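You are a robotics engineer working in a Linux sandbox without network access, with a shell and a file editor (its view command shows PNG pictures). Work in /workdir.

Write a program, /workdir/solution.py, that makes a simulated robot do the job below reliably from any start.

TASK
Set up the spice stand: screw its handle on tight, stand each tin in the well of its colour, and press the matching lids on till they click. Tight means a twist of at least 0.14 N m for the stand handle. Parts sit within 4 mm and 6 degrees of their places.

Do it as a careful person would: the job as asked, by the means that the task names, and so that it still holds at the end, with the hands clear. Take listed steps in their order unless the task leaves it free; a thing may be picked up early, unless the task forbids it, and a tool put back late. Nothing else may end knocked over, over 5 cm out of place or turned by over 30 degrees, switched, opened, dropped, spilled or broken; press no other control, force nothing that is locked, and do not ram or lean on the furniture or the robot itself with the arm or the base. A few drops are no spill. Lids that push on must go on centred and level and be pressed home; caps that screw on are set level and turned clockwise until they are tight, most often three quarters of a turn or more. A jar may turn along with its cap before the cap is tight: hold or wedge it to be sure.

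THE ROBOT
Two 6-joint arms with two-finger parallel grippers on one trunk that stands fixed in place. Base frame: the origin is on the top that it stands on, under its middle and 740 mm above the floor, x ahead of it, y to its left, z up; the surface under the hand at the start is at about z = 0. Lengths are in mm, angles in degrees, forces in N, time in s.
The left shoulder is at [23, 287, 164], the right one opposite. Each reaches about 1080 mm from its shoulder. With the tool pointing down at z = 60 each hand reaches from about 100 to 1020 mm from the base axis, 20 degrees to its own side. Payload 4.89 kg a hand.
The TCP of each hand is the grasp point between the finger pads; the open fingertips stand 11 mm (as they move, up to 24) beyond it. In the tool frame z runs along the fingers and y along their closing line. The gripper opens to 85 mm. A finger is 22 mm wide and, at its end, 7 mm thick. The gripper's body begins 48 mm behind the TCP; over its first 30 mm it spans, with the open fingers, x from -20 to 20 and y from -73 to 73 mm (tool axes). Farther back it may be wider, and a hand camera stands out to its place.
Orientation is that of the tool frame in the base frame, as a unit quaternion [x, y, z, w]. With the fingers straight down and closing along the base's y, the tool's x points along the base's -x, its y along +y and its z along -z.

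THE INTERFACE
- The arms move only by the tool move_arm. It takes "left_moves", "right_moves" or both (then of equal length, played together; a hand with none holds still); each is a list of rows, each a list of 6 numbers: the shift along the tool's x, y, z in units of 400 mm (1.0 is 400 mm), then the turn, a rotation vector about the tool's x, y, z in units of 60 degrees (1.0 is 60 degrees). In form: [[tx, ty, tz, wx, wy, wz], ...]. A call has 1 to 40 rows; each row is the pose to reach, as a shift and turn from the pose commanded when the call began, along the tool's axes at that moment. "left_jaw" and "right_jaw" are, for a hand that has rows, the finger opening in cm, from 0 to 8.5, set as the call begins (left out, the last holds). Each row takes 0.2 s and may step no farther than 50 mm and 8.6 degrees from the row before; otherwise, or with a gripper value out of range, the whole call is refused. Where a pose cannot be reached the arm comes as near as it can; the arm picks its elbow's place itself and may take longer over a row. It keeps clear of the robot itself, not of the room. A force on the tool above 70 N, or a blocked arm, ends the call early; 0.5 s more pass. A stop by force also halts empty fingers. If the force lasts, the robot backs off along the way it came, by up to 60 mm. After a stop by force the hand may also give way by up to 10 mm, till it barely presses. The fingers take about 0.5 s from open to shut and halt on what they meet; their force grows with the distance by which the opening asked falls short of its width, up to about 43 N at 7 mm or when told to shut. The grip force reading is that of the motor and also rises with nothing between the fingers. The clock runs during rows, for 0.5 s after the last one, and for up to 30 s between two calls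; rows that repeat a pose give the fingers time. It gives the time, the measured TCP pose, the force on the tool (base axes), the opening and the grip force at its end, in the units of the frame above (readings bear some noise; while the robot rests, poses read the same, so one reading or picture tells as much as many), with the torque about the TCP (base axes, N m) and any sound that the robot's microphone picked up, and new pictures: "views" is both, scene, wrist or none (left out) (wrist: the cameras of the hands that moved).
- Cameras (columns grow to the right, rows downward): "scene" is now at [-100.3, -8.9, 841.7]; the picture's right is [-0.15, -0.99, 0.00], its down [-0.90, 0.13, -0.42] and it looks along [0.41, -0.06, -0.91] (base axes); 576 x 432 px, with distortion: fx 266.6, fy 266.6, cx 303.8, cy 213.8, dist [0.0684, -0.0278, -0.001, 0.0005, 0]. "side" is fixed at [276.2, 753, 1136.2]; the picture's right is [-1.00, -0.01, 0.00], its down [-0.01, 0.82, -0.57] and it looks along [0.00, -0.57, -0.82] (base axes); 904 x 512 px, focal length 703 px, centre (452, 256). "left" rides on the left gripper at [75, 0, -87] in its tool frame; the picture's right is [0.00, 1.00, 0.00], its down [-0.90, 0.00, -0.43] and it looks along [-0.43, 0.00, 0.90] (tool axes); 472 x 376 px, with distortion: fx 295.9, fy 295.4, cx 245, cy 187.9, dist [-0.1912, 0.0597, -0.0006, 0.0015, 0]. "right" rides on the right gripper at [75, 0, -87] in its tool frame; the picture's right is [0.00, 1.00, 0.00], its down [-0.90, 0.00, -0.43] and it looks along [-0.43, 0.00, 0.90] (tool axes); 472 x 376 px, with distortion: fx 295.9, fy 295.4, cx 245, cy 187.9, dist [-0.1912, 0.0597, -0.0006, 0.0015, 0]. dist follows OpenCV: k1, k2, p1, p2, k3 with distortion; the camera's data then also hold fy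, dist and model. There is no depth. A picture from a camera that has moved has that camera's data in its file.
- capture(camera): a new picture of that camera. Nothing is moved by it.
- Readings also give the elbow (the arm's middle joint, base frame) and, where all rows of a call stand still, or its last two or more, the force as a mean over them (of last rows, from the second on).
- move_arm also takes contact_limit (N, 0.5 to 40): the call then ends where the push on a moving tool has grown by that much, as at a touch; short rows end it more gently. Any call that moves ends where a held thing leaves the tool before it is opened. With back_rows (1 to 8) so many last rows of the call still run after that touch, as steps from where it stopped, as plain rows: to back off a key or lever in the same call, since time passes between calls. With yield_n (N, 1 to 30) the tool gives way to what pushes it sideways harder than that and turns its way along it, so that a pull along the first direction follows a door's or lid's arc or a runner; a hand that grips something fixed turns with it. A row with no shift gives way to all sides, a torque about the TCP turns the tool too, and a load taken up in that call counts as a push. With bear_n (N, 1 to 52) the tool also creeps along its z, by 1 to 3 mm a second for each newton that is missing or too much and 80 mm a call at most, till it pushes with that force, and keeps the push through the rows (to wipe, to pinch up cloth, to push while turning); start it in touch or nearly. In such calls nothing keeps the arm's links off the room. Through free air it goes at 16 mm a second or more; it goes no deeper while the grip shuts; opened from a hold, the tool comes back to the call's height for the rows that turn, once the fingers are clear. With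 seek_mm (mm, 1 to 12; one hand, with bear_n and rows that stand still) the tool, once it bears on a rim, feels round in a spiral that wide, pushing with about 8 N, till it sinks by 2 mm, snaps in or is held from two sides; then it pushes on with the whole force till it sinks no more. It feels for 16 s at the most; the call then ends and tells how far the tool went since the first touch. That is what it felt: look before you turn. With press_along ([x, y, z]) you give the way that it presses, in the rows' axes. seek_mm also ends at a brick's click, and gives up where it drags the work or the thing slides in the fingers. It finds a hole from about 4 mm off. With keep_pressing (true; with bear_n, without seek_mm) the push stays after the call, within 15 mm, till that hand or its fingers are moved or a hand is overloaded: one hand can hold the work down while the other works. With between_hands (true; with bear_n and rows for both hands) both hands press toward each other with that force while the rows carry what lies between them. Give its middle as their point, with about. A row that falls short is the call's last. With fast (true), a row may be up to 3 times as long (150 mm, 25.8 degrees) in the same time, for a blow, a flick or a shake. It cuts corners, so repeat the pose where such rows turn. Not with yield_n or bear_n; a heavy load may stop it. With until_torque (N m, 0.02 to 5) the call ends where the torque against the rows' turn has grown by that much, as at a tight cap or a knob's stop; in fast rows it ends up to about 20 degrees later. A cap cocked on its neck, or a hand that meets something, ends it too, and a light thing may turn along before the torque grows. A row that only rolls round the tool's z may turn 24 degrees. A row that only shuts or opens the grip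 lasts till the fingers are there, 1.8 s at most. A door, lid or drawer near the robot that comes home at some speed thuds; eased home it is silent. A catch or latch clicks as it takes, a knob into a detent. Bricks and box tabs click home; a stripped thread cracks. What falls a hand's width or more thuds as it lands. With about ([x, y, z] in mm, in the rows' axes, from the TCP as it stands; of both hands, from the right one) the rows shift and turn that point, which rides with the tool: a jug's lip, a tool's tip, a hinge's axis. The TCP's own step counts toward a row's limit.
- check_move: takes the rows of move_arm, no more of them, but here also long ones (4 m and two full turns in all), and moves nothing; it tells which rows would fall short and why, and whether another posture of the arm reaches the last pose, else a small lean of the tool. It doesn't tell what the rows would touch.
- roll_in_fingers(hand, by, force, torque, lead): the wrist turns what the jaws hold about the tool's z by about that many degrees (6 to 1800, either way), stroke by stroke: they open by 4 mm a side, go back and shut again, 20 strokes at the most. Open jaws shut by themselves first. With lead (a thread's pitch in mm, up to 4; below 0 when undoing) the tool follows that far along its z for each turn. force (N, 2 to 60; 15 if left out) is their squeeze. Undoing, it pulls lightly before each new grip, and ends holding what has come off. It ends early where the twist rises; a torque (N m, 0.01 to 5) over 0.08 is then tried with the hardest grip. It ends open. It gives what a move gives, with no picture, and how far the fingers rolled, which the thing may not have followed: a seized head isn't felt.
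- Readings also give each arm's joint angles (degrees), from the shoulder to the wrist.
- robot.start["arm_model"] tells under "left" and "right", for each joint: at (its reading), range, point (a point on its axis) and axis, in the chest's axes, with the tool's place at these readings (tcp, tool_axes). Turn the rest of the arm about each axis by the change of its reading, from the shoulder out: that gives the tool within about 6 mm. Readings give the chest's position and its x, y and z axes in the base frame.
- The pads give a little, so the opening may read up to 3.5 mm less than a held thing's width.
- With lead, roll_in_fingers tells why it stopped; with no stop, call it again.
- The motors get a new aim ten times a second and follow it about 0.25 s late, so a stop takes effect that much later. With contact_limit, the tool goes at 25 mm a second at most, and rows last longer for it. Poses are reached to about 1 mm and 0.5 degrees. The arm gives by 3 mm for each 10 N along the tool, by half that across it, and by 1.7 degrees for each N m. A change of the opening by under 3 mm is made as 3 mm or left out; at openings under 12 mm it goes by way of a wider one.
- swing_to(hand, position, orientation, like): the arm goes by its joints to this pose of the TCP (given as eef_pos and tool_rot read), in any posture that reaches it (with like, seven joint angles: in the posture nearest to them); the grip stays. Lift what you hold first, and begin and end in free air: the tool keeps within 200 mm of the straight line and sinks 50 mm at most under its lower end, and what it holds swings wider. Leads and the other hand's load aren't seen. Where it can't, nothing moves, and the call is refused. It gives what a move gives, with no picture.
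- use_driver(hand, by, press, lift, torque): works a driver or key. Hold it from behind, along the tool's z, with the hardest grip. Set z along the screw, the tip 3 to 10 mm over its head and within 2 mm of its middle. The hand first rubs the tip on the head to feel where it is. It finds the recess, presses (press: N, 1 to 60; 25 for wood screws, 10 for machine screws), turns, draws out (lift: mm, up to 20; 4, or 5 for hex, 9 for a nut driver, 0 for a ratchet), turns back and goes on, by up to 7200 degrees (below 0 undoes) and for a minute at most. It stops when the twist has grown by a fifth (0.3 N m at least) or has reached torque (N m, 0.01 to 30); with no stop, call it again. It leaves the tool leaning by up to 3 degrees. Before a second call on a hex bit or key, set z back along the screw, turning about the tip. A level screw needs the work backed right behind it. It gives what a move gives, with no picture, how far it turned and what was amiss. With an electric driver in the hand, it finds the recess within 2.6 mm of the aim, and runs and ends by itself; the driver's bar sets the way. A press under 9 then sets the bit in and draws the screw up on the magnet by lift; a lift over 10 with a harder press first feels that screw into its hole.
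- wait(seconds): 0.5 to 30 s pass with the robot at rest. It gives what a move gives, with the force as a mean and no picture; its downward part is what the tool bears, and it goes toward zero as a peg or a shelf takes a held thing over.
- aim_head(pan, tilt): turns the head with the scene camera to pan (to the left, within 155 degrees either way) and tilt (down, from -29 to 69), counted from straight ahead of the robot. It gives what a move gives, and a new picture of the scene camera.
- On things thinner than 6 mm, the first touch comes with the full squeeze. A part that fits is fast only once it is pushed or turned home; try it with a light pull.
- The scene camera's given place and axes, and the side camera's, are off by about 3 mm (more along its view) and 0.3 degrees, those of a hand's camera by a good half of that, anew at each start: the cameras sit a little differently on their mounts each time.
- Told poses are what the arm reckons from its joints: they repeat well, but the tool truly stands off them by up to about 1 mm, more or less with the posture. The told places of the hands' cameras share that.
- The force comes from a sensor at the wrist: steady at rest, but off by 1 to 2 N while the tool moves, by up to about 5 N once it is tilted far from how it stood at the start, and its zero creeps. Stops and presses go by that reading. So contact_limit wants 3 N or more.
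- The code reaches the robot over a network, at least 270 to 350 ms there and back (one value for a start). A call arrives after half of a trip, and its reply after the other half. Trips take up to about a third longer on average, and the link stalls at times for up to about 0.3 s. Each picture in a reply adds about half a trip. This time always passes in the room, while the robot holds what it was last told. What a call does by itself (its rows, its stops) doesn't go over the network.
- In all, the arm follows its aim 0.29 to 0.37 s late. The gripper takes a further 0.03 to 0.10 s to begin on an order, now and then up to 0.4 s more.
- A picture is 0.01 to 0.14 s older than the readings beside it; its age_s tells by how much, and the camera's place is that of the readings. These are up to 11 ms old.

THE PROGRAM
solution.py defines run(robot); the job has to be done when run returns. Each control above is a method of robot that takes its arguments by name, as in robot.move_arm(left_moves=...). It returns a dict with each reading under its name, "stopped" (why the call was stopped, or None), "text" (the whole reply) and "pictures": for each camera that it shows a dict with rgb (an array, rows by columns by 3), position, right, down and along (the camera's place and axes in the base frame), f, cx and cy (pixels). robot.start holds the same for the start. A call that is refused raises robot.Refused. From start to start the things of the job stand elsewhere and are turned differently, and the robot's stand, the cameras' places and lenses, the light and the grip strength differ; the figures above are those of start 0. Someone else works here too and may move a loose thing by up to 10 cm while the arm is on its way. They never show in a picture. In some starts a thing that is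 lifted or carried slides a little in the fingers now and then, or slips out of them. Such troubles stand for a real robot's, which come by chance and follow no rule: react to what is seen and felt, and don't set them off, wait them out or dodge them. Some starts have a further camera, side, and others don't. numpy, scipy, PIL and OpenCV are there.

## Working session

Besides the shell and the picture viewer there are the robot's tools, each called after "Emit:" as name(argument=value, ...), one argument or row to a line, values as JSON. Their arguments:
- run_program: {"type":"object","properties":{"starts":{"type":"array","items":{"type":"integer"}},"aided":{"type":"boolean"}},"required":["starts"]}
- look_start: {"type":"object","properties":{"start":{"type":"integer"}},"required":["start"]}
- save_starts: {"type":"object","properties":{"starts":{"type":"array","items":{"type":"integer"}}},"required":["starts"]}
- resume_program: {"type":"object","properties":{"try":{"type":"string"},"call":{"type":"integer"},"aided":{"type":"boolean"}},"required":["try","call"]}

Start 0 reads:
t: 0.0
left_eef_pos: [541.0, 148.1, 308.1]
left_tool_rot: [-0.001, 1.0, -0.001, 0.001]
left_wrist_force: [0.0, 0.0, 0.0]
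left_moment: [0.0, 0.0, 0.0]
left_gripper_width: 85.2
left_grip_force: 0.1
left_joint angles: [15.4, 6.1, 0.0, 89.2, 95.5, 90.0, 15.5]
left_elbow: [102.0, 401.0, 587.0]
right_eef_pos: [460.9, -319.4, 317.5]
right_tool_rot: [0.0, 1.0, 0.0, 0.001]
right_wrist_force: [0.0, 0.0, 0.0]
right_moment: [0.0, 0.0, 0.0]
right_gripper_width: 85.2
right_grip_force: 0.0
right_joint angles: [-4.9, -13.8, 0.0, 106.3, 92.7, 90.0, -4.9]
right_elbow: [-40.1, -404.1, 577.0]
chest position: [0.0, 0.1, 163.9]
chest axes: [[1.0, 0.0004, 0.0], [-0.0004, 1.0, 0.0], [0.0, 0.0, 1.0]]
head pan, tilt: [-8.4, 65.3]
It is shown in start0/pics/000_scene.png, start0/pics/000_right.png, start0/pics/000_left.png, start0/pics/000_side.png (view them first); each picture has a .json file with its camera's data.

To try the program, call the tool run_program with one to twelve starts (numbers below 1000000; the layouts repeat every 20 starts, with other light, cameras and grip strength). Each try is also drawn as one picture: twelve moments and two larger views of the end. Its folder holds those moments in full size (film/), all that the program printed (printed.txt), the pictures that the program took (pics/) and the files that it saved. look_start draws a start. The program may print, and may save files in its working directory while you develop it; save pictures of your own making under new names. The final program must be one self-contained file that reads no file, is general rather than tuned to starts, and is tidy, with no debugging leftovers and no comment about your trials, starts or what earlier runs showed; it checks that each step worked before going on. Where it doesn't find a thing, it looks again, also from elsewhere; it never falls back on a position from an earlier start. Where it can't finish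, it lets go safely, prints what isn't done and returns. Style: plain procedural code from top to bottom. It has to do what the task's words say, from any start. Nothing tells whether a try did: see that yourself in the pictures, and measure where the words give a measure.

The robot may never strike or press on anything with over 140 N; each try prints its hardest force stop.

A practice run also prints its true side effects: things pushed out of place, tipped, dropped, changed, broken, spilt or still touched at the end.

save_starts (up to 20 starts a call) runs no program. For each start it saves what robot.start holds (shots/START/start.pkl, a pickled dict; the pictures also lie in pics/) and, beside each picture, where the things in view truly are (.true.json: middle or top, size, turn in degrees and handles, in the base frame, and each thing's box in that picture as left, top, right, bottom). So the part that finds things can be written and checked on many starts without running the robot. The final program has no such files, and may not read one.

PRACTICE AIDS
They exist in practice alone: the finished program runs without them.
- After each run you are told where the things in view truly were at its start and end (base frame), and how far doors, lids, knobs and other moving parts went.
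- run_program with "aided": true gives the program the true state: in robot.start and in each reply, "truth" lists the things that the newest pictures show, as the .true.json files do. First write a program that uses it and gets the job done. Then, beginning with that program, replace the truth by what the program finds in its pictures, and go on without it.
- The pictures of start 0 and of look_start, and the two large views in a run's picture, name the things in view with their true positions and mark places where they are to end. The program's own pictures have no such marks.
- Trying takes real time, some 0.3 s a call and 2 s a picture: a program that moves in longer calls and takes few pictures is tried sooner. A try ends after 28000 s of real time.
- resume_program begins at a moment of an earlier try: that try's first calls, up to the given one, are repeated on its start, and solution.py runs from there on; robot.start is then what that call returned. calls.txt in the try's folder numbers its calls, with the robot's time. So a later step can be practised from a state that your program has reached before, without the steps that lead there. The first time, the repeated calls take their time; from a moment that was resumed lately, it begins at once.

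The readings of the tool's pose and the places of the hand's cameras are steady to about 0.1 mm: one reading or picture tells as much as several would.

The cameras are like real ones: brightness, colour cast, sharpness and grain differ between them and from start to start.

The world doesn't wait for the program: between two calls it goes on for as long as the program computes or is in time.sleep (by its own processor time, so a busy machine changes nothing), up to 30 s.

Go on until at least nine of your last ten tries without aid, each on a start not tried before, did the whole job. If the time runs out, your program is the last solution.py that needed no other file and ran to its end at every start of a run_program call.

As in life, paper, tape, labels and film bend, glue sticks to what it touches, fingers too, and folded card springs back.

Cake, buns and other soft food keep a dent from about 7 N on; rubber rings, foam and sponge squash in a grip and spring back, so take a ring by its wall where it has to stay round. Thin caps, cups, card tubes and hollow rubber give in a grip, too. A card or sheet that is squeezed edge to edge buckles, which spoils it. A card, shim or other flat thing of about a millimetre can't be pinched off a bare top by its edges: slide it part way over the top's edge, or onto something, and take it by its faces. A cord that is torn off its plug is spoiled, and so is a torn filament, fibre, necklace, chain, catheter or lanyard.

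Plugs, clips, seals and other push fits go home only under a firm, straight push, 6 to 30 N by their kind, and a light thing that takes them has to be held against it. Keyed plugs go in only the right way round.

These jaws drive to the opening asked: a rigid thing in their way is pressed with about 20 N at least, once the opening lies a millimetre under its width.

```bash
cd /workdir; ls -laR . | head -50; cat start0/pics/*.json; nproc; free -g; python3 -V
```

```text
.:
total 16
drwxr-xr-x  4 agent agent 4096 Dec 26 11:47 .
drwxr-xr-x 22 root  root  4096 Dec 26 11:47 ..
drwxr-xr-x  2 agent agent 4096 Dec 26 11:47 pics
drwxr-xr-x  3 agent agent 4096 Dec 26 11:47 start0

./pics:
total 8
drwxr-xr-x 2 agent agent 4096 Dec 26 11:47 .
drwxr-xr-x 4 agent agent 4096 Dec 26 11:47 ..

./start0:
total 12
drwxr-xr-x 3 agent agent 4096 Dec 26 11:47 .
drwxr-xr-x 4 agent agent 4096 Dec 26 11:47 ..
drwxr-xr-x 2 agent agent 4096 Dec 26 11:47 pics

./start0/pics:
total 1484
drwxr-xr-x 2 agent agent   4096 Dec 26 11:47 .
drwxr-xr-x 3 agent agent   4096 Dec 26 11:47 ..
-rw-r--r-- 1 agent agent    271 Jan  1  1970 000_left.json
-rw-r--r-- 1 agent agent 247566 Jan  1  1970 000_left.png
-rw-r--r-- 1 agent agent    273 Jan  1  1970 000_right.json
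-rw-r--r-- 1 agent agent 225790 Jan  1  1970 000_right.png
-rw-r--r-- 1 agent agent    274 Jan  1  1970 000_scene.json
-rw-r--r-- 1 agent agent 338315 Jan  1  1970 000_scene.png
-rw-r--r-- 1 agent agent    192 Jan  1  1970 000_side.json
-rw-r--r-- 1 agent agent 672536 Jan  1  1970 000_side.png
{"position": [465.7, 148.0, 396.1], "right": [-0.0023, 1.0, -0.0021], "down": [0.902, 0.0029, 0.4319], "along": [0.4319, -0.0009, -0.902], "f": 295.9, "cx": 245.0, "cy": 187.9, "fy": 295.4, "dist": [-0.1912, 0.0597, -0.0006, 0.0015, 0], "model": "radial", "age_s": 0.093}{"position": [386.6, -318.6, 404.4], "right": [-0.0007, 1.0, -0.0002], "down": [0.9016, 0.0008, 0.4326], "along": [0.4326, 0.0001, -0.9016], "f": 295.9, "cx": 245.0, "cy": 187.9, "fy": 295.4, "dist": [-0.1912, 0.0597, -0.0006, 0.0015, 0], "model": "radial", "age_s": 0.091}{"position": [-100.3, -8.9, 841.7], "right": [-0.1455, -0.9894, 0.0], "down": [-0.8987, 0.1322, -0.4182], "along": [0.4137, -0.0609, -0.9084], "f": 266.6, "cx": 303.8, "cy": 213.8, "fy": 266.6, "dist": [0.0684, -0.0278, -0.001, 0.0005, 0], "model": "radial", "age_s": 0.097}{"position": [276.2, 753.0, 1136.2], "right": [-1.0, -0.0074, 0.0], "down": [-0.006, 0.8219, -0.5696], "along": [0.0042, -0.5696, -0.8219], "f": 703.4, "cx": 452.0, "cy": 256.0, "age_s": 0.11}2
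               total        used        free      shared  buff/cache   available
Mem:               3           0           3           0           0           3
Swap:              0           0           0
Python 3.13.15
```

View /workdir/start0/pics/000_scene.png

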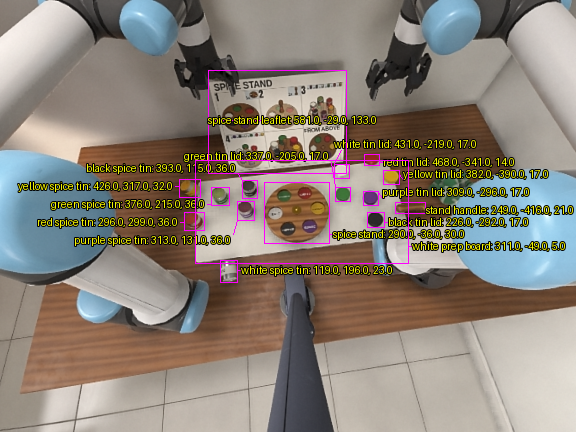

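View /workdir/start0/pics/000_right.png

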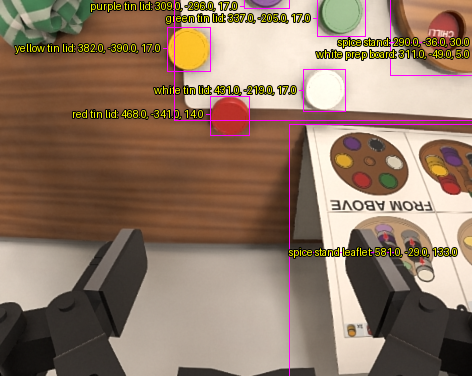

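View /workdir/start0/pics/000_left.png

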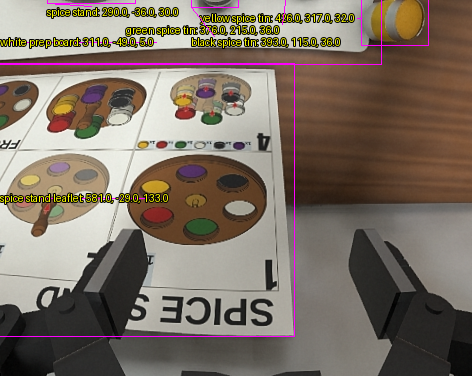

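View /workdir/start0/pics/000_side.png

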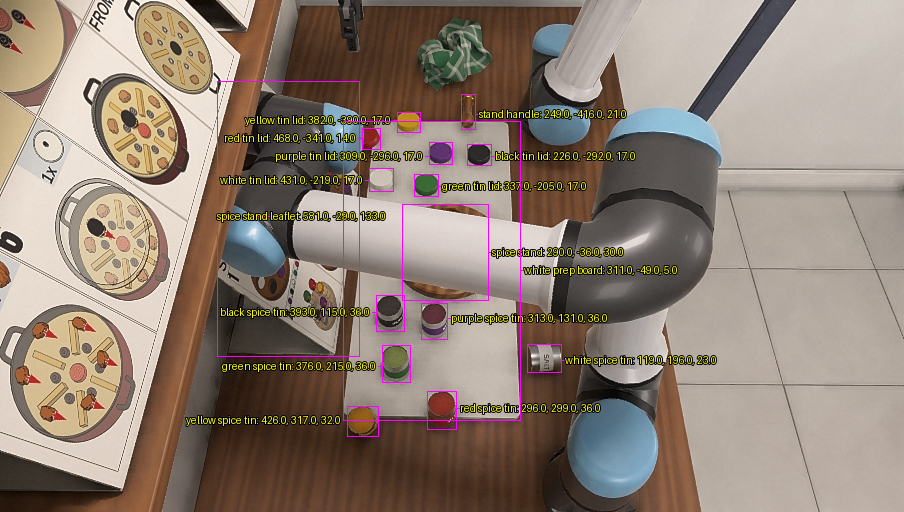

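Emit:
save_starts(
  starts=[0,1,2,3,4,5,6,7,8,9,10,11,12,13,14,15,16,17,18,19],
)

```text
shots/0: start.pkl, pics/000_scene.true.json, pics/000_right.true.json, pics/000_left.true.json, pics/000_side.true.json
shots/1: start.pkl, pics/000_scene.true.json, pics/000_right.true.json, pics/000_left.true.json, pics/000_side.true.json
shots/2: start.pkl, pics/000_scene.true.json, pics/000_right.true.json, pics/000_left.true.json, pics/000_side.true.json
shots/3: start.pkl, pics/000_scene.true.json, pics/000_right.true.json, pics/000_left.true.json, pics/000_side.true.json
shots/4: start.pkl, pics/000_scene.true.json, pics/000_right.true.json, pics/000_left.true.json, pics/000_side.true.json
shots/5: start.pkl, pics/000_scene.true.json, pics/000_right.true.json, pics/000_left.true.json, pics/000_side.true.json
shots/6: start.pkl, pics/000_scene.true.json, pics/000_right.true.json, pics/000_left.true.json, pics/000_side.true.json
shots/7: start.pkl, pics/000_scene.true.json, pics/000_right.true.json, pics/000_left.true.json, pics/000_side.true.json
shots/8: start.pkl, pics/000_scene.true.json, pics/000_right.true.json, pics/000_left.true.json, pics/000_side.true.json
shots/9: start.pkl, pics/000_scene.true.json, pics/000_right.true.json, pics/000_left.true.json, pics/000_side.true.json
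shots/10: start.pkl, pics/000_scene.true.json, pics/000_right.true.json, pics/000_left.true.json, pics/000_side.true.json
shots/11: start.pkl, pics/000_scene.true.json, pics/000_right.true.json, pics/000_left.true.json, pics/000_side.true.json
shots/12: start.pkl, pics/000_scene.true.json, pics/000_right.true.json, pics/000_left.true.json, pics/000_side.true.json
shots/13: start.pkl, pics/000_scene.true.json, pics/000_right.true.json, pics/000_left.true.json, pics/000_side.true.json
shots/14: start.pkl, pics/000_scene.true.json, pics/000_right.true.json, pics/000_left.true.json, pics/000_side.true.json
shots/15: start.pkl, pics/000_scene.true.json, pics/000_right.true.json, pics/000_left.true.json, pics/000_side.true.json
shots/16: start.pkl, pics/000_scene.true.json, pics/000_right.true.json, pics/000_left.true.json, pics/000_side.true.json
shots/17: start.pkl, pics/000_scene.true.json, pics/000_right.true.json, pics/000_left.true.json, pics/000_side.true.json
shots/18: start.pkl, pics/000_scene.true.json, pics/000_right.true.json, pics/000_left.true.json, pics/000_side.true.json
shots/19: start.pkl, pics/000_scene.true.json, pics/000_right.true.json, pics/000_left.true.json, pics/000_side.true.json
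```

```bash
cd /workdir; ls -R shots/0; cat shots/0/pics/000_scene.true.json; echo; python3 -c "
import pickle
d=pickle.load(open('shots/0/start.pkl','rb'))
for k,v in d.items():
    if k=='pictures':
        for c,p in v.items(): print(c,{a:(b if a!='rgb' else b.shape) for a,b in p.items()})
    else: print(k,repr(v))
"; pip list 2>/dev/null; ls pics
```

```text
shots/0:
pics
start.pkl

shots/0/pics:
000_left.json
000_left.png
000_left.true.json
000_right.json
000_right.png
000_right.true.json
000_scene.json
000_scene.png
000_scene.true.json
000_side.json
000_side.png
000_side.true.json
{"time_s": 0.0, "things": [{"name": "spice stand", "centre": [290.0, -36.0, 30.0], "size": [216.0, 216.0, 40.0], "yaw": -91.0, "tilt": 0, "foot_top_z": [10.0, 50.0], "box": [264, 182, 329, 243]}, {"name": "yellow spice tin", "centre": [426.0, 317.0, 32.0], "size": [46.0, 46.0, 52.0], "yaw": -115.0, "tilt": 18, "foot_top_z": [-3.0, 66.0], "box": [179, 179, 200, 197]}, {"name": "red spice tin", "centre": [296.0, 299.0, 36.0], "size": [46.0, 46.0, 52.0], "yaw": -108.0, "tilt": 0, "foot_top_z": [10.0, 62.0], "box": [184, 212, 204, 230]}, {"name": "green spice tin", "centre": [376.0, 215.0, 36.0], "size": [46.0, 46.0, 52.0], "yaw": -50.0, "tilt": 0, "foot_top_z": [10.0, 62.0], "box": [211, 187, 229, 205]}, {"name": "white spice tin", "centre": [119.0, 196.0, 23.0], "size": [46.0, 46.0, 52.0], "yaw": 96.0, "tilt": 90, "foot_top_z": [-9.0, 55.0], "box": [220, 260, 237, 282]}, {"name": "black spice tin", "centre": [393.0, 115.0, 36.0], "size": [46.0, 46.0, 52.0], "yaw": -119.0, "tilt": 0, "foot_top_z": [10.0, 62.0], "box": [242, 180, 257, 198]}, {"name": "purple spice tin", "centre": [313.0, 131.0, 36.0], "size": [46.0, 46.0, 52.0], "yaw": -91.0, "tilt": 0, "foot_top_z": [10.0, 62.0], "box": [237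, 201, 254, 220]}, {"name": "yellow tin lid", "centre": [382.0, -390.0, 17.0], "size": [51.0, 51.0, 14.0], "yaw": -73.0, "tilt": 0, "foot_top_z": [10.0, 24.0], "box": [383, 170, 399, 184]}, {"name": "red tin lid", "centre": [468.0, -341.0, 14.0], "size": [51.0, 51.0, 14.0], "yaw": 44.0, "tilt": 17, "foot_top_z": [-3.0, 32.0], "box": [364, 154, 379, 165]}, {"name": "green tin lid", "centre": [337.0, -205.0, 17.0], "size": [51.0, 51.0, 14.0], "yaw": 13.0, "tilt": 0, "foot_top_z": [10.0, 24.0], "box": [335, 187, 350, 201]}, {"name": "white tin lid", "centre": [431.0, -219.0, 17.0], "size": [51.0, 51.0, 14.0], "yaw": 98.0, "tilt": 0, "foot_top_z": [10.0, 24.0], "box": [334, 164, 349, 178]}, {"name": "black tin lid", "centre": [226.0, -292.0, 17.0], "size": [51.0, 51.0, 14.0], "yaw": 31.0, "tilt": 0, "foot_top_z": [10.0, 24.0], "box": [367, 212, 384, 227]}, {"name": "purple tin lid", "centre": [309.0, -296.0, 17.0], "size": [51.0, 51.0, 14.0], "yaw": 89.0, "tilt": 0, "foot_top_z": [10.0, 24.0], "box": [363, 191, 378, 205]}, {"name": "stand handle", "centre": [249.0, -416.0, 21.0], "size": [32.0, 32.0, 93.0], "yaw": -156.0, "tilt": 83, "foot_top_z": [-4.0, 46.0], "box": [395, 202, 425, 213]}, {"name": "spice stand leaflet", "centre": [581.0, -29.0, 133.0], "size": [420.0, 193.0, 265.0], "yaw": -91.0, "tilt": 0, "foot_top_z": [0.0, 265.0], "box": [208, 70, 346, 173]}, {"name": "white prep board", "centre": [311.0, -49.0, 5.0], "size": [700.0, 300.0, 10.0], "yaw": -91.0, "tilt": 0, "foot_top_z": [0.0, 10.0], "box": [195, 160, 408, 263]}]}
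stopped None
text 't: 0.0\nleft_eef_pos: [541.0, 148.1, 308.1]\nleft_tool_rot: [-0.001, 1.0, -0.001, 0.001]\nleft_wrist_force: [0.0, 0.0, 0.0]\nleft_moment: [0.0, 0.0, 0.0]\nleft_gripper_width: 85.2\nleft_grip_force: 0.1\nleft_joint angles: [15.4, 6.1, 0.0, 89.2, 95.5, 90.0, 15.5]\nleft_elbow: [102.0, 401.0, 587.0]\nright_eef_pos: [460.9, -319.4, 317.5]\nright_tool_rot: [0.0, 1.0, 0.0, 0.001]\nright_wrist_force: [0.0, 0.0, 0.0]\nright_moment: [0.0, 0.0, 0.0]\nright_gripper_width: 85.2\nright_grip_force: 0.0\nright_joint angles: [-4.9, -13.8, 0.0, 106.3, 92.7, 90.0, -4.9]\nright_elbow: [-40.1, -404.1, 577.0]\nchest position: [0.0, 0.1, 163.9]\nchest axes: [[1.0, 0.0004, 0.0], [-0.0004, 1.0, 0.0], [0.0, 0.0, 1.0]]\nhead pan, tilt: [-8.4, 65.3]'
t 0.0
left_eef_pos [541.0, 148.1, 308.1]
left_tool_rot [-0.001, 1.0, -0.001, 0.001]
left_wrist_force [0.0, 0.0, 0.0]
left_moment [0.0, 0.0, 0.0]
left_gripper_width 85.2
left_grip_force 0.1
left_joint angles [15.4, 6.1, 0.0, 89.2, 95.5, 90.0, 15.5]
left_elbow [102.0, 401.0, 587.0]
right_eef_pos [460.9, -319.4, 317.5]
right_tool_rot [0.0, 1.0, 0.0, 0.001]
right_wrist_force [0.0, 0.0, 0.0]
right_moment [0.0, 0.0, 0.0]
right_gripper_width 85.2
right_grip_force 0.0
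right_joint angles [-4.9, -13.8, 0.0, 106.3, 92.7, 90.0, -4.9]
right_elbow [-40.1, -404.1, 577.0]
chest position [0.0, 0.1, 163.9]
chest axes [[1.0, 0.0004, 0.0], [-0.0004, 1.0, 0.0], [0.0, 0.0, 1.0]]
head pan, tilt [-8.4, 65.3]
scene {'position': array([-100.3,   -8.9,  841.7]), 'right': array([-0.1455, -0.9894,  0.    ]), 'down': array([-0.8987,  0.1322, -0.4182]), 'along': array([ 0.4137, -0.0609, -0.9084]), 'f': 266.6, 'cx': 303.8, 'cy': 213.8, 'fy': 266.6, 'dist': array([ 0.0684, -0.0278, -0.001 ,  0.0005,  0.    ]), 'model': 'radial', 'age_s': 0.097, 'rgb': (432, 576, 3)}
right {'position': array([ 386.6, -318.6,  404.4]), 'right': array([-7.e-04,  1.e+00, -2.e-04]), 'down': array([9.016e-01, 8.000e-04, 4.326e-01]), 'along': array([ 4.326e-01,  1.000e-04, -9.016e-01]), 'f': 295.9, 'cx': 245.0, 'cy': 187.9, 'fy': 295.4, 'dist': array([-0.1912,  0.0597, -0.0006,  0.0015,  0.    ]), 'model': 'radial', 'age_s': 0.091, 'rgb': (376, 472, 3)}
left {'position': array([465.7, 148. , 396.1]), 'right': array([-0.0023,  1.    , -0.0021]), 'down': array([0.902 , 0.0029, 0.4319]), 'along': array([ 4.319e-01, -9.000e-04, -9.020e-01]), 'f': 295.9, 'cx': 245.0, 'cy': 187.9, 'fy': 295.4, 'dist': array([-0.1912,  0.0597, -0.0006,  0.0015,  0.    ]), 'model': 'radial', 'age_s': 0.093, 'rgb': (376, 472, 3)}
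side {'position': array([ 276.2,  753. , 1136.2]), 'right': array([-1.    , -0.0074,  0.    ]), 'down': array([-0.006 ,  0.8219, -0.5696]), 'along': array([ 0.0042, -0.5696, -0.8219]), 'f': 703.4, 'cx': 452.0, 'cy': 256.0, 'age_s': 0.11, 'rgb': (512, 904, 3)}
arm_model {'left': {'at': [15.44, 6.13, 0.0, 89.23, 95.46, 89.96, 15.53], 'range': [[-170.0, 170.0], [-95.0, 112.0], [0.0, 0.0], [2.0, 164.0], [-66.0, 273.0], [-170.0, 170.0], [-175.0, 175.0]], 'point': [[60.0, 420.0, 0.0], [23.3, 287.0, 0.0], [23.3, 287.0, 0.0], [101.9, 401.2, 422.6], [478.1, 297.3, 386.0], [444.3, 174.9, 386.0], [540.8, 148.1, 286.2]], 'axis': [[0.0, 0.0, -1.0], [0.2662, 0.9639, 0.0], [0.0, 0.0, 0.0], [0.2662, 0.9639, 0.0], [-0.2662, -0.9639, 0.0], [0.9639, -0.2662, 0.0019], [-0.0016, 0.0012, 1.0]], 'slides': [False, False, False, False, False, False, False], 'tcp': [541.0, 148.0, 144.2], 'tool_axes': [[-1.0, -0.0016, -0.0016], [-0.0016, 1.0, -0.0012], [0.0016, -0.0012, -1.0]]}, 'right': {'at': [-4.87, -13.8, 0.0, 106.34, 92.67, 89.96, -4.88], 'range': [[-170.0, 170.0], [-95.0, 112.0], [0.0, 0.0], [2.0, 164.0], [-66.0, 273.0], [-170.0, 170.0], [-175.0, 175.0]], 'point': [[60.0, -420.0, 0.0], [71.7, -282.5, 0.0], [71.7, -282.5, 0.0], [-40.4, -404.4, 412.8], [349.8, -437.7, 395.4], [360.6, -311.1, 395.4], [460.5, -319.6, 295.6]], 'axis': [[0.0, 0.0, 1.0], [0.0849, 0.9964, 0.0], [0.0, 0.0, 0.0], [0.0849, 0.9964, 0.0], [-0.0849, -0.9964, 0.0], [-0.9964, 0.0849, -0.0023], [0.0024, 0.0005, -1.0]], 'slides': [False, False, False, False, False, False, False], 'tcp': [460.8, -319.5, 153.6], 'tool_axes': [[-1.0, -0.0002, -0.0024], [-0.0002, 1.0, 0.0005], [0.0024, 0.0005, -1.0]]}}
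```

```bash
cd /workdir; python3 -c "
import json,glob,pickle
for s in range(20):
    th={}
    for f in glob.glob(f'shots/{s}/pics/*.true.json'):
        for t in json.load(open(f))['things']: th[t['name']]=t
    d=pickle.load(open(f'shots/{s}/start.pkl','rb'))
    print('==',s,d['left_eef_pos'],d['right_eef_pos'],d['head pan, tilt'],d['pictures']['scene']['position'],d['pictures']['scene']['f'],d['pictures']['left']['f'],d['chest position'],list(d['pictures']))
    for n,t in sorted(th.items()): print('   ',n,t['centre'],t['size'],t['yaw'],t['tilt'],t['foot_top_z'], {k:v for k,v in t.items() if k not in ('name','centre','size','yaw','tilt','foot_top_z','box')} or '')
" > /tmp/all.txt; head -175 /tmp/all.txt
```

```text
== 0 [541.0, 148.1, 308.1] [460.9, -319.4, 317.5] [-8.4, 65.3] [-100.3   -8.9  841.7] 266.6 295.9 [0.0, 0.1, 163.9] ['scene', 'right', 'left', 'side']
    black spice tin [393.0, 115.0, 36.0] [46.0, 46.0, 52.0] -119.0 0 [10.0, 62.0] 
    black tin lid [226.0, -292.0, 17.0] [51.0, 51.0, 14.0] 31.0 0 [10.0, 24.0] 
    green spice tin [376.0, 215.0, 36.0] [46.0, 46.0, 52.0] -50.0 0 [10.0, 62.0] 
    green tin lid [337.0, -205.0, 17.0] [51.0, 51.0, 14.0] 13.0 0 [10.0, 24.0] 
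    purple spice tin [313.0, 131.0, 36.0] [46.0, 46.0, 52.0] -91.0 0 [10.0, 62.0] 
    purple tin lid [309.0, -296.0, 17.0] [51.0, 51.0, 14.0] 89.0 0 [10.0, 24.0] 
    red spice tin [296.0, 299.0, 36.0] [46.0, 46.0, 52.0] -108.0 0 [10.0, 62.0] 
    red tin lid [468.0, -341.0, 14.0] [51.0, 51.0, 14.0] 44.0 17 [-3.0, 32.0] 
    spice stand [290.0, -36.0, 30.0] [216.0, 216.0, 40.0] -91.0 0 [10.0, 50.0] 
    spice stand leaflet [581.0, -29.0, 133.0] [420.0, 193.0, 265.0] -91.0 0 [0.0, 265.0] 
    stand handle [249.0, -416.0, 21.0] [32.0, 32.0, 93.0] -156.0 83 [-4.0, 46.0] 
    white prep board [311.0, -49.0, 5.0] [700.0, 300.0, 10.0] -91.0 0 [0.0, 10.0] 
    white spice tin [119.0, 196.0, 23.0] [46.0, 46.0, 52.0] 96.0 90 [-9.0, 55.0] 
    white tin lid [431.0, -219.0, 17.0] [51.0, 51.0, 14.0] 98.0 0 [10.0, 24.0] 
    yellow spice tin [426.0, 317.0, 32.0] [46.0, 46.0, 52.0] -115.0 18 [-3.0, 66.0] 
    yellow tin lid [382.0, -390.0, 17.0] [51.0, 51.0, 14.0] -73.0 0 [10.0, 24.0] Traceback (most recent call last):
  File "<string>", line 8, in <module>
    print('==',s,d['left_eef_pos'],d['right_eef_pos'],d['head pan, tilt'],d['pictures']['scene']['position'],d['pictures']['scene']['f'],d['pictures']['left']['f'],d['chest position'],list(d['pictures']))
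                                                      ~^^^^^^^^^^^^^^^^^^
KeyError: 'head pan, tilt'
```

```bash
cd /workdir; tail -n +176 /tmp/all.txt; python3 -c "import cv2,scipy,numpy;print(cv2.__version__,scipy.__version__,numpy.__version__)"; python3 -c "import torch" ; python3 -c "import sklearn"; python3 -c "import matplotlib"; which gcc g++
```

```text
4.12.0 1.16.1 2.3.5Traceback (most recent call last):
  File "<string>", line 1, in <module>
    import torch
ModuleNotFoundError: No module named 'torch'
Traceback (most recent call last):
  File "<string>", line 1, in <module>
    import sklearn
ModuleNotFoundError: No module named 'sklearn'
Traceback (most recent call last):
  File "<string>", line 1, in <module>
    import matplotlib
ModuleNotFoundError: No module named 'matplotlib'
which: no gcc in (/usr/local/sbin:/usr/local/bin:/usr/sbin:/usr/bin:/sbin:/bin)
which: no g++ in (/usr/local/sbin:/usr/local/bin:/usr/sbin:/usr/bin:/sbin:/bin)
```

```bash
cd /workdir; python3 -c "
import json,glob,pickle
for s in range(20):
    th={}
    for f in glob.glob(f'shots/{s}/pics/*.true.json'):
        for t in json.load(open(f))['things']: th[t['name']]=t
    d=pickle.load(open(f'shots/{s}/start.pkl','rb'))
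    print('==',s,d['left_eef_pos'],d['right_eef_pos'],d.get('head pan, tilt'),d['pictures']['scene']['position'],d['pictures']['scene']['f'],d['pictures']['left']['f'],d['chest position'],list(d['pictures']))
    for n,t in sorted(th.items()): print('  ',n.replace('spice ',''),*[int(v) for v in t['centre']],'|',*([int(v) for v in t['size']] if 'tin' not in n or t['size'][0] not in (46,51) else []),'|',int(t['yaw']),t['tilt'], {k:v for k,v in t.items() if k not in ('name','centre','size','yaw','tilt','foot_top_z','box')} or '')
" > /tmp/all.txt; cat /tmp/all.txt
```

```text
== 0 [541.0, 148.1, 308.1] [460.9, -319.4, 317.5] [-8.4, 65.3] [-100.3   -8.9  841.7] 266.6 295.9 [0.0, 0.1, 163.9] ['scene', 'right', 'left', 'side']
   black tin 393 115 36 | | -119 0 
   black tin lid 226 -292 17 | | 31 0 
   green tin 376 215 36 | | -50 0 
   green tin lid 337 -205 17 | | 13 0 
   purple tin 313 131 36 | | -91 0 
   purple tin lid 309 -296 17 | | 89 0 
   red tin 296 299 36 | | -108 0 
   red tin lid 468 -341 14 | | 44 17 
   stand 290 -36 30 | 216 216 40 | -91 0 
   stand leaflet 581 -29 133 | 420 193 265 | -91 0 
   stand handle 249 -416 21 | 32 32 93 | -156 83 
   white prep board 311 -49 5 | 700 300 10 | -91 0 
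   white tin 119 196 23 | | 96 90 
   white tin lid 431 -219 17 | | 98 0 
   yellow tin 426 317 32 | | -115 18 
   yellow tin lid 382 -390 17 | | -73 0 
== 1 [544.1, 330.3, 299.6] [529.5, -187.0, 347.5] None [147.8 920.3 379.9] 599.1 295.9 [0.1, 0.1, 163.9] ['scene', 'right', 'left', 'side']
   black tin 451 215 36 | | -72 0 
   black tin lid 280 -131 17 | | -31 0 
   green tin 535 341 31 | | 157 15 
   green tin lid 358 -129 17 | | 90 0 
   purple tin 347 255 36 | | -61 0 
   purple tin lid 298 -282 17 | | -152 0 
   red tin 162 188 23 | | 87 90 
   red tin lid 478 -206 17 | | 144 0 
   stand 360 36 30 | 216 216 40 | -90 0 
   stand leaflet 633 45 133 | 420 193 265 | -91 0 
   stand handle 291 -203 25 | 32 32 93 | 90 91 
   white prep board 360 36 5 | 700 300 10 | -90 0 
   white tin 181 327 26 | | 14 0 
   white tin lid 448 -130 17 | | 90 0 
   yellow tin 382 403 32 | | -104 19 
   yellow tin lid 474 -293 17 | | -135 0 
== 2 [551.5, 226.5, 334.5] [617.9, -281.0, 344.8] None [133.  746.1 537.4] 509.1 295.9 [-0.1, -0.1, 163.9] ['scene', 'right', 'left', 'side']
   black tin 480 170 36 | | 108 0 
   black tin lid 267 -187 17 | | 91 0 
   green tin 455 320 36 | | -126 0 
   green tin lid 357 -185 17 | | 91 0 
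   purple tin 350 144 36 | | -138 0 
   purple tin lid 302 -371 17 | | -101 0 
   red tin 260 158 36 | | -107 0 
   red tin lid 518 -319 15 | | 59 18 
   stand 353 -21 30 | 216 216 40 | -89 0 
   stand leaflet 631 5 133 | 420 193 265 | -89 0 
   stand handle 409 -320 25 | 32 32 93 | -116 91 
   white tin 166 273 26 | | -45 0 
   white tin lid 446 -196 17 | | 70 0 
   yellow tin 359 319 36 | | 40 0 
   yellow tin lid 268 -269 17 | | 91 0 
== 3 [515.6, 221.5, 290.4] [587.9, -148.0, 323.2] None [182.9 834.4 407.2] 561.3 295.9 [0.2, 0.0, 163.9] ['scene', 'right', 'left', 'side']
   black tin 409 196 36 | | -73 0 
   black tin lid 234 -158 17 | | -104 0 
   green tin 370 359 36 | | 149 0 
   green tin lid 315 -177 17 | | -108 0 
   purple tin 305 216 36 | | 139 0 
   purple tin lid 292 -292 17 | | 175 0 
   red tin 218 190 36 | | -142 0 
   red tin lid 421 -290 17 | | -22 0 
   stand 316 17 30 | 216 216 40 | -91 0 
   stand leaflet 587 56 133 | 420 193 265 | -91 0 
   stand handle 278 -357 15 | 32 32 93 | -88 91 
   white prep board 316 17 5 | 700 300 10 | -91 0 
   white tin 253 309 36 | | -83 0 
   white tin lid 440 -165 17 | | 176 0 
   yellow tin 320 287 36 | | -82 0 
   yellow tin lid 213 -255 17 | | -152 0 
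== 4 [547.7, 552.9, 348.3] [551.1, -105.3, 276.1] None [ 358.6 1043.3  488.1] 599.1 295.9 [0.0, 0.1, 164.0] ['scene', 'right', 'left', 'side']
   black tin 448 250 36 | | -5 0 
   black tin lid 204 -73 17 | | -54 0 
   green tin 424 390 36 | | -151 0 
   green tin lid 313 -62 17 | | 90 0 
   purple tin 343 283 36 | | 150 0 
   purple tin lid 360 -154 17 | | 135 0 
   red tin 244 257 36 | | -16 0 
   red tin lid 467 -204 16 | | 140 23 
   stand 313 103 30 | 216 216 40 | -90 0 
   stand leaflet 587 100 133 | 420 193 265 | -89 0 
   stand handle 295 -235 22 | 32 32 93 | -10 84 
   white prep board 313 103 5 | 700 300 10 | -90 0 
   white tin 173 360 36 | | -103 0 
   white tin lid 437 -63 17 | | 54 0 
   yellow tin 334 389 36 | | 177 0 
   yellow tin lid 214 -174 17 | | -39 0 
== 5 [519.7, 211.5, 284.9] [523.5, -202.6, 255.2] None [471.6 836.7 401.8] 572.7 295.9 [-0.1, 0.2, 163.9] ['scene', 'right', 'left', 'side']
   black tin 432 173 36 | | 118 0 
   black tin lid 199 -158 17 | | -62 0 
   green tin 330 268 36 | | -174 0 
   green tin lid 348 -170 17 | | -143 0 
   purple tin 303 161 36 | | 26 0 
   purple tin lid 470 -297 15 | | 35 19 
   red tin 210 202 36 | | -128 0 
   red tin lid 281 -342 17 | | 161 0 
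   stand 313 3 30 | 216 216 40 | -90 0 
   stand leaflet 583 3 133 | 420 193 265 | -90 0 
   stand handle 376 -238 25 | 32 32 93 | 33 91 
   white prep board 313 3 5 | 700 300 10 | -90 0 
   white tin 140 308 26 | | 84 0 
   white tin lid 441 -163 17 | | 175 0 
   yellow tin 360 352 36 | | -82 0 
   yellow tin lid 384 -313 17 | | 42 0 
== 6 [514.1, 224.9, 340.3] [523.0, -204.2, 276.1] None [343.6 904.3 321.9] 599.1 295.9 [-0.0, -0.1, 164.0] ['scene', 'right', 'left', 'side']
   black tin 405 213 36 | | -75 0 
   black tin lid 156 -128 15 | | 16 19 
   green tin 315 251 36 | | 71 0 
   green tin lid 313 -162 17 | | 90 0 
   purple tin 300 173 36 | | -127 0 
   purple tin lid 300 -330 17 | | 153 0 
   red tin 211 159 36 | | 80 0 
   red tin lid 470 -258 15 | | -98 20 
   stand 341 -8 30 | 216 216 40 | -177 0 
   stand leaflet 579 68 133 | 420 193 265 | -89 0 
   stand handle 407 -324 25 | 32 32 93 | -26 91 
   white prep board 313 3 5 | 700 300 10 | -90 0 
   white tin 126 238 26 | | -36 0 
   white tin lid 403 -162 17 | | 90 0 
   yellow tin 379 369 32 | | 131 20 
   yellow tin lid 331 -243 17 | | -65 0 
== 7 [505.4, 242.7, 274.8] [631.1, -194.3, 295.7] None [-32.  685.9 530. ] 588.5 295.9 [0.1, -0.0, 163.9] ['scene', 'right', 'left', 'side']
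   black tin 475 222 36 | | -75 0 
   black tin lid 297 -151 17 | | 90 0 
   green tin 479 294 36 | | -23 0 
   green tin lid 377 -166 17 | | 142 0 
   purple tin 363 183 36 | | -90 0 
   purple tin lid 363 -244 17 | | 90 0 
   red tin 262 206 36 | | -154 0 
   red tin lid 512 -277 17 | | 71 0 
   stand 363 3 30 | 216 216 40 | -90 0 
   stand leaflet 633 13 133 | 420 193 265 | -91 0 
   stand handle 329 -310 25 | 32 32 93 | 57 91 
   white prep board 363 3 5 | 700 300 10 | -90 0 
   white tin 195 304 31 | | 78 18 
   white tin lid 482 -144 17 | | -175 0 
   yellow tin 368 327 36 | | 80 0 
   yellow tin lid 209 -183 16 | | -96 22 
== 8 [539.7, 153.6, 274.3] [651.8, -402.3, 322.5] None [  9.3 689.2 564.2] 476.6 295.9 [0.1, 0.1, 164.0] ['scene', 'right', 'left', 'side']
   black tin 468 97 36 | | 90 0 
   black tin lid 274 -224 17 | | 90 0 
   green tin 481 222 36 | | -67 0 
   green tin lid 382 -212 17 | | -83 0 
   purple tin 387 125 36 | | -120 0 
   purple tin lid 342 -302 17 | | 43 0 
   red tin 296 101 36 | | 86 0 
   red tin lid 508 -335 17 | | 15 0 
   stand 362 -58 30 | 216 216 40 | -90 0 
   stand leaflet 633 -47 133 | 420 193 265 | -90 0 
   stand handle 442 -404 22 | 32 32 93 | -68 83 
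   white prep board 362 -58 5 | 700 300 10 | -90 0 
   white tin 269 311 31 | | 118 17 
   white tin lid 454 -223 17 | | 90 0 
   yellow tin 353 253 36 | | -131 0 
   yellow tin lid 302 -393 17 | | -169 0 
== 9 [505.8, 242.0, 328.2] [532.7, -175.6, 310.1] None [-31.6 832.  517.1] 562.1 295.9 [-0.1, 0.0, 163.7] ['scene', 'right', 'left', 'side']
   black tin 475 228 36 | | 55 0 
   black tin lid 482 -291 17 | | 14 0 
   green tin 361 312 36 | | -69 0 
   green tin lid 380 -124 17 | | 46 0 
   purple tin 378 203 36 | | 105 0 
   purple tin lid 334 -280 17 | | 41 0 
   red tin 162 219 23 | | -88 90 
   red tin lid 447 -204 17 | | 90 0 
   stand 358 43 30 | 216 216 40 | -90 0 
   stand leaflet 633 53 133 | 420 193 265 | -90 0 
   stand handle 603 -247 15 | 32 32 93 | -28 91 
   white prep board 358 43 5 | 700 300 10 | -90 0 
   white tin 293 416 31 | | -72 15 
   white tin lid 467 -131 17 | | -65 0 
   yellow tin 533 316 31 | | -69 14 
   yellow tin lid 290 -165 17 | | -12 0 
== 10 [552.5, 97.0, 312.4] [506.8, -241.0, 332.7] None [ -8.2 651.2 539.7] 523.2 295.9 [-0.0, -0.1, 164.1] ['scene', 'right', 'left', 'side']
   black tin 453 133 36 | | -72 0 
   black tin lid 203 -245 14 | | -170 18 
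   green tin 501 259 36 | | 99 0 
   green tin lid 382 -246 17 | | 178 0 
   purple tin 363 133 36 | | -90 0 
   purple tin lid 308 -363 17 | | 83 0 
   red tin 244 140 36 | | 129 0 
   red tin lid 499 -348 17 | | -95 0 
   stand 399 -51 30 | 216 216 40 | -84 0 
   stand leaflet 638 -57 133 | 420 193 265 | -91 0 
   stand handle 366 -415 15 | 32 32 93 | -3 91 
   white prep board 363 -47 5 | 700 300 10 | -90 0 
   white tin 216 235 36 | | 61 0 
   white tin lid 453 -212 17 | | 90 0 
   yellow tin 360 277 36 | | -140 0 
   yellow tin lid 273 -294 17 | | 90 0 
== 11 [561.9, 285.2, 298.0] [507.7, -239.0, 315.7] None [436.9 860.3 379.9] 561.2 295.9 [0.0, -0.1, 164.2] ['scene', 'right', 'left', 'side']
   black tin 411 181 36 | | 104 0 
   black tin lid 191 -155 17 | | -114 0 
   green tin 484 283 31 | | -43 16 
   green tin lid 313 -162 17 | | 90 0 
   purple tin 313 183 36 | | -90 0 
   purple tin lid 452 -309 17 | | -90 0 
   red tin 287 300 36 | | 37 0 
   red tin lid 329 -253 17 | | -60 0 
   stand 309 16 30 | 216 216 40 | -171 0 
   stand leaflet 583 9 133 | 420 193 265 | -89 0 
   stand handle 232 -244 25 | 32 32 93 | 104 91 
   white prep board 313 3 5 | 700 300 10 | -90 0 
   white tin 176 337 36 | | -14 0 
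   white tin lid 430 -168 17 | | -45 0 
   yellow tin 398 369 32 | | 167 20 
   yellow tin lid 283 -345 17 | | -18 0 
== 12 [516.2, 221.0, 348.9] [545.9, -130.0, 259.8] None [ 53.6 830.5 559.5] 543.9 295.9 [-0.1, -0.0, 164.0] ['scene', 'right', 'left', 'side']
   black tin 462 213 36 | | 137 0 
   black tin lid 378 -204 17 | | -6 0 
   green tin 541 314 26 | | 104 0 
   green tin lid 363 -112 17 | | 90 0 
   purple tin 363 233 36 | | -90 0 
   purple tin lid 336 -306 15 | | -30 18 
   red tin 332 418 32 | | 133 21 
   red tin lid 455 -302 16 | | -49 21 
   stand 363 53 30 | 216 216 40 | -90 0 
   stand leaflet 633 53 133 | 420 193 265 | -90 0 
   stand handle 208 -80 22 | 32 32 93 | -132 83 
   white prep board 363 53 5 | 700 300 10 | -90 0 
   white tin 196 365 32 | | 69 18 
   white tin lid 453 -112 17 | | 90 0 
   yellow tin 431 402 36 | | 137 0 
   yellow tin lid 476 -189 17 | | -155 0 
== 13 [626.6, 232.4, 309.2] [486.0, -280.3, 275.9] [1.1, 64.9] [-99.2   1.2 842.1] 259.4 295.9 [0.1, -0.1, 163.9] ['scene', 'right', 'left', 'side']
   black tin 415 111 36 | | -46 0 
   black tin lid 403 -294 17 | | 98 0 
   green tin 382 201 36 | | -108 0 
   green tin lid 305 -257 17 | | 0 0 
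   purple tin 313 133 36 | | -90 0 
   purple tin lid 179 -223 17 | | 77 0 
   red tin 145 141 32 | | -125 18 
   red tin lid 261 -402 16 | | -110 21 
   stand 313 -47 30 | 216 216 40 | -90 0 
   stand leaflet 583 -47 133 | 420 193 265 | -90 0 
   stand handle 427 -412 20 | 32 32 93 | -123 99 
   white prep board 313 -47 5 | 700 300 10 | -90 0 
   white tin 282 350 23 | | 174 90 
   white tin lid 403 -212 17 | | 90 0 
   yellow tin 313 223 36 | | -81 0 
   yellow tin lid 222 -319 17 | | -6 0 
== 14 [550.0, 112.0, 315.5] [525.3, -307.9, 349.2] None [-10.7 717.9 519.2] 504.6 295.9 [0.1, 0.1, 164.1] ['scene', 'right', 'left', 'side']
   black tin 438 120 36 | | -36 0 
   black tin lid 256 -203 17 | | 63 0 
   green tin 562 251 23 | | -99 90 
   green tin lid 373 -212 17 | | 23 0 
   purple tin 346 128 36 | | 58 0 
   purple tin lid 382 -366 17 | | -5 0 
   red tin 335 353 23 | | 175 90 
   red tin lid 474 -342 17 | | -102 0 
   stand 363 -47 30 | 216 216 40 | -90 0 
   stand leaflet 633 -122 133 | 420 193 265 | -90 0 
   stand handle 302 -368 25 | 32 32 93 | -138 91 
   white prep board 363 -47 5 | 700 300 10 | -90 0 
   white tin 176 191 26 | | 157 0 
   white tin lid 480 -217 17 | | -45 0 
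   yellow tin 416 206 36 | | -55 0 
   yellow tin lid 273 -294 17 | | 90 0 
== 15 [549.5, 298.2, 325.1] [642.0, -242.3, 310.9] None [ 347.3 1229.1  446. ] 599.1 295.9 [0.1, 0.2, 163.8] ['scene', 'right', 'left', 'side']
   black tin 365 199 36 | | -5 0 
   black tin lid 214 -152 17 | | 90 0 
   green tin 432 311 36 | | -169 0 
   green tin lid 304 -152 17 | | 90 0 
   purple tin 304 193 36 | | -90 0 
   purple tin lid 418 -280 17 | | 90 0 
   red tin 242 165 36 | | 7 0 
   red tin lid 255 -298 17 | | 92 0 
   stand 304 13 30 | 216 216 40 | -90 0 
   stand leaflet 580 -30 133 | 420 193 265 | -92 0 
   stand handle 327 -446 15 | 32 32 93 | -99 91 
   white tin 166 238 36 | | 140 0 
   white tin lid 391 -198 17 | | -138 0 
   yellow tin 403 389 30 | | 146 14 
   yellow tin lid 214 -234 17 | | 90 0 
== 16 [537.8, 160.1, 266.8] [603.3, -196.4, 263.0] None [189.2 882.1 419.2] 541.0 295.9 [-0.0, 0.0, 164.0] ['scene', 'right', 'left', 'side']
   black tin 429 162 36 | | -160 0 
   black tin lid 359 -356 15 | | -25 19 
   green tin 507 306 23 | | -93 90 
   green tin lid 313 -164 17 | | 91 0 
   purple tin 308 181 36 | | -89 0 
   purple tin lid 450 -349 14 | | -101 17 
   red tin 185 176 36 | | -121 0 
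   red tin lid 455 -257 17 | | 132 0 
   stand 311 1 30 | 216 216 40 | -89 0 
   stand leaflet 583 3 133 | 420 193 265 | -90 0 
   stand handle 289 -247 25 | 32 32 93 | -21 91 
   white prep board 311 1 5 | 700 300 10 | -89 0 
   white tin 185 255 36 | | -72 0 
   white tin lid 403 -163 17 | | 91 0 
   yellow tin 319 397 23 | | 174 90 
   yellow tin lid 365 -274 17 | | 99 0 
== 17 [594.2, 324.5, 299.7] [539.2, -156.7, 268.0] None [ 529.5 1226.3  405.6] 599.1 295.9 [0.0, 0.0, 164.1] ['scene', 'right', 'left', 'side']
   black tin 403 183 36 | | -72 0 
   black tin lid 242 -161 17 | | 21 0 
   green tin 322 376 31 | | 132 15 
   green tin lid 313 -162 17 | | 90 0 
   purple tin 325 199 36 | | 34 0 
   purple tin lid 313 -244 17 | | 90 0 
   red tin 114 150 23 | | 91 90 
   red tin lid 403 -244 17 | | 90 0 
   stand 313 3 30 | 216 216 40 | -90 0 
   stand leaflet 584 3 133 | 420 193 265 | -89 0 
   stand handle 415 -326 25 | 32 32 93 | 151 92 
   white prep board 313 3 5 | 700 300 10 | -90 0 
   white tin 143 265 31 | | -23 16 
   white tin lid 424 -167 17 | | 94 0 
   yellow tin 328 289 36 | | -25 0 
   yellow tin lid 232 -276 17 | | -175 0 
== 18 [553.0, 96.3, 330.4] [469.9, -307.1, 266.0] None [278.7 848.2 336.1] 599.1 295.9 [0.0, 0.3, 163.9] ['scene', 'right', 'left', 'side']
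   black tin 390 116 36 | | 23 0 
   black tin lid 223 -212 17 | | 90 0 
   green tin 460 211 36 | | -116 0 
   green tin lid 327 -256 17 | | -20 0 
   purple tin 313 133 36 | | -90 0 
   purple tin lid 294 -368 17 | | 22 0 
   red tin 113 115 23 | | 91 90 
   red tin lid 470 -299 15 | | -11 20 
   stand 313 -47 30 | 216 216 40 | -90 0 
   stand leaflet 583 -47 133 | 420 193 265 | -90 0 
   stand handle 411 -394 22 | 32 32 93 | -52 83 
   white prep board 313 -47 5 | 700 300 10 | -90 0 
   white tin 113 247 23 | | 88 90 
   white tin lid 403 -212 17 | | 90 0 
   yellow tin 354 319 32 | | 132 19 
   yellow tin lid 223 -294 17 | | 90 0 
== 19 [609.9, 448.9, 354.3] [547.0, -125.9, 307.8] None [ 519.5 1286.4  574.2] 599.1 295.9 [0.1, 0.1, 164.2] ['scene', 'right', 'left', 'side']
   black tin 436 257 36 | | 60 0 
   black tin lid 205 -136 15 | | -11 19 
   green tin 509 369 36 | | -144 0 
   green tin lid 351 -120 17 | | 133 0 
   purple tin 347 267 36 | | -145 0 
   purple tin lid 495 -298 15 | | 121 18 
   red tin 273 233 36 | | -108 0 
   red tin lid 381 -211 17 | | 107 0 
   stand 347 62 30 | 216 216 40 | 13 0 
   stand leaflet 629 33 133 | 420 193 265 | -89 0 
   stand handle 278 -213 25 | 32 32 93 | -50 91 
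   white prep board 363 53 5 | 700 300 10 | -90 0 
   white tin 280 451 23 | | 175 90 
   white tin lid 453 -112 17 | | 90 0 
   yellow tin 391 421 32 | | -43 18 
   yellow tin lid 338 -308 14 | | 84 17 
```

```bash
cd /workdir; mkdir -p v; python3 -c "
import pickle,cv2,numpy as np
for name,rng in (('a',range(0,6)),('b',range(6,12)),('c',range(12,20))):
    rows=[]
    ims=[]
    for s in rng:
        d=pickle.load(open(f'shots/{s}/start.pkl','rb'))
        im=d['pictures']['scene']['rgb']
        print(s,[(k,p['rgb'].shape) for k,p in d['pictures'].items()], d['pictures']['scene'].get('dist'))
        c=np.zeros((432,640,3),np.uint8)
        sc=min(640/im.shape[1],432/im.shape[0]); im=cv2.resize(im,None,fx=sc,fy=sc); c[:im.shape[0],:im.shape[1]]=im
        cv2.putText(c,str(s),(5,25),0,0.8,(255,255,0),2)
        ims.append(c)
    while len(ims)%3: ims.append(np.zeros_like(ims[0]))
    cv2.imwrite(f'v/sc_{name}.png',np.vstack([np.hstack(ims[i:i+3]) for i in range(0,len(ims),3)])[:,:,::-1])
"
```

```text
0 [('scene', (432, 576, 3)), ('right', (376, 472, 3)), ('left', (376, 472, 3)), ('side', (512, 904, 3))] [ 0.0684 -0.0278 -0.001   0.0005  0.    ]
1 [('scene', (432, 576, 3)), ('right', (376, 472, 3)), ('left', (376, 472, 3)), ('side', (512, 904, 3))] [ 0.0684 -0.0278 -0.001   0.0005  0.    ]
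2 [('scene', (432, 576, 3)), ('right', (376, 472, 3)), ('left', (376, 472, 3)), ('side', (512, 904, 3))] [ 0.0684 -0.0278 -0.001   0.0005  0.    ]
3 [('scene', (432, 576, 3)), ('right', (376, 472, 3)), ('left', (376, 472, 3)), ('side', (512, 904, 3))] [ 0.0684 -0.0278 -0.001   0.0005  0.    ]
4 [('scene', (432, 576, 3)), ('right', (376, 472, 3)), ('left', (376, 472, 3)), ('side', (512, 904, 3))] [ 0.0684 -0.0278 -0.001   0.0005  0.    ]
5 [('scene', (432, 576, 3)), ('right', (376, 472, 3)), ('left', (376, 472, 3)), ('side', (512, 904, 3))] [ 0.0684 -0.0278 -0.001   0.0005  0.    ]
6 [('scene', (432, 576, 3)), ('right', (376, 472, 3)), ('left', (376, 472, 3)), ('side', (512, 904, 3))] [ 0.0684 -0.0278 -0.001   0.0005  0.    ]
7 [('scene', (432, 576, 3)), ('right', (376, 472, 3)), ('left', (376, 472, 3)), ('side', (512, 904, 3))] [ 0.0684 -0.0278 -0.001   0.0005  0.    ]
8 [('scene', (432, 576, 3)), ('right', (376, 472, 3)), ('left', (376, 472, 3)), ('side', (512, 904, 3))] [ 0.0684 -0.0278 -0.001   0.0005  0.    ]
9 [('scene', (432, 576, 3)), ('right', (376, 472, 3)), ('left', (376, 472, 3)), ('side', (512, 904, 3))] [ 0.0684 -0.0278 -0.001   0.0005  0.    ]
10 [('scene', (432, 576, 3)), ('right', (376, 472, 3)), ('left', (376, 472, 3)), ('side', (512, 904, 3))] [ 0.0684 -0.0278 -0.001   0.0005  0.    ]
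11 [('scene', (432, 576, 3)), ('right', (376, 472, 3)), ('left', (376, 472, 3)), ('side', (512, 904, 3))] [ 0.0684 -0.0278 -0.001   0.0005  0.    ]
12 [('scene', (432, 576, 3)), ('right', (376, 472, 3)), ('left', (376, 472, 3)), ('side', (512, 904, 3))] [ 0.0684 -0.0278 -0.001   0.0005  0.    ]
13 [('scene', (432, 576, 3)), ('right', (376, 472, 3)), ('left', (376, 472, 3)), ('side', (512, 904, 3))] [ 0.0684 -0.0278 -0.001   0.0005  0.    ]
14 [('scene', (432, 576, 3)), ('right', (376, 472, 3)), ('left', (376, 472, 3)), ('side', (512, 904, 3))] [ 0.0684 -0.0278 -0.001   0.0005  0.    ]
15 [('scene', (432, 576, 3)), ('right', (376, 472, 3)), ('left', (376, 472, 3)), ('side', (512, 904, 3))] [ 0.0684 -0.0278 -0.001   0.0005  0.    ]
16 [('scene', (432, 576, 3)), ('right', (376, 472, 3)), ('left', (376, 472, 3)), ('side', (512, 904, 3))] [ 0.0684 -0.0278 -0.001   0.0005  0.    ]
17 [('scene', (432, 576, 3)), ('right', (376, 472, 3)), ('left', (376, 472, 3)), ('side', (512, 904, 3))] [ 0.0684 -0.0278 -0.001   0.0005  0.    ]
18 [('scene', (432, 576, 3)), ('right', (376, 472, 3)), ('left', (376, 472, 3)), ('side', (512, 904, 3))] [ 0.0684 -0.0278 -0.001   0.0005  0.    ]
19 [('scene', (432, 576, 3)), ('right', (376, 472, 3)), ('left', (376, 472, 3)), ('side', (512, 904, 3))] [ 0.0684 -0.0278 -0.001   0.0005  0.    ]
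```

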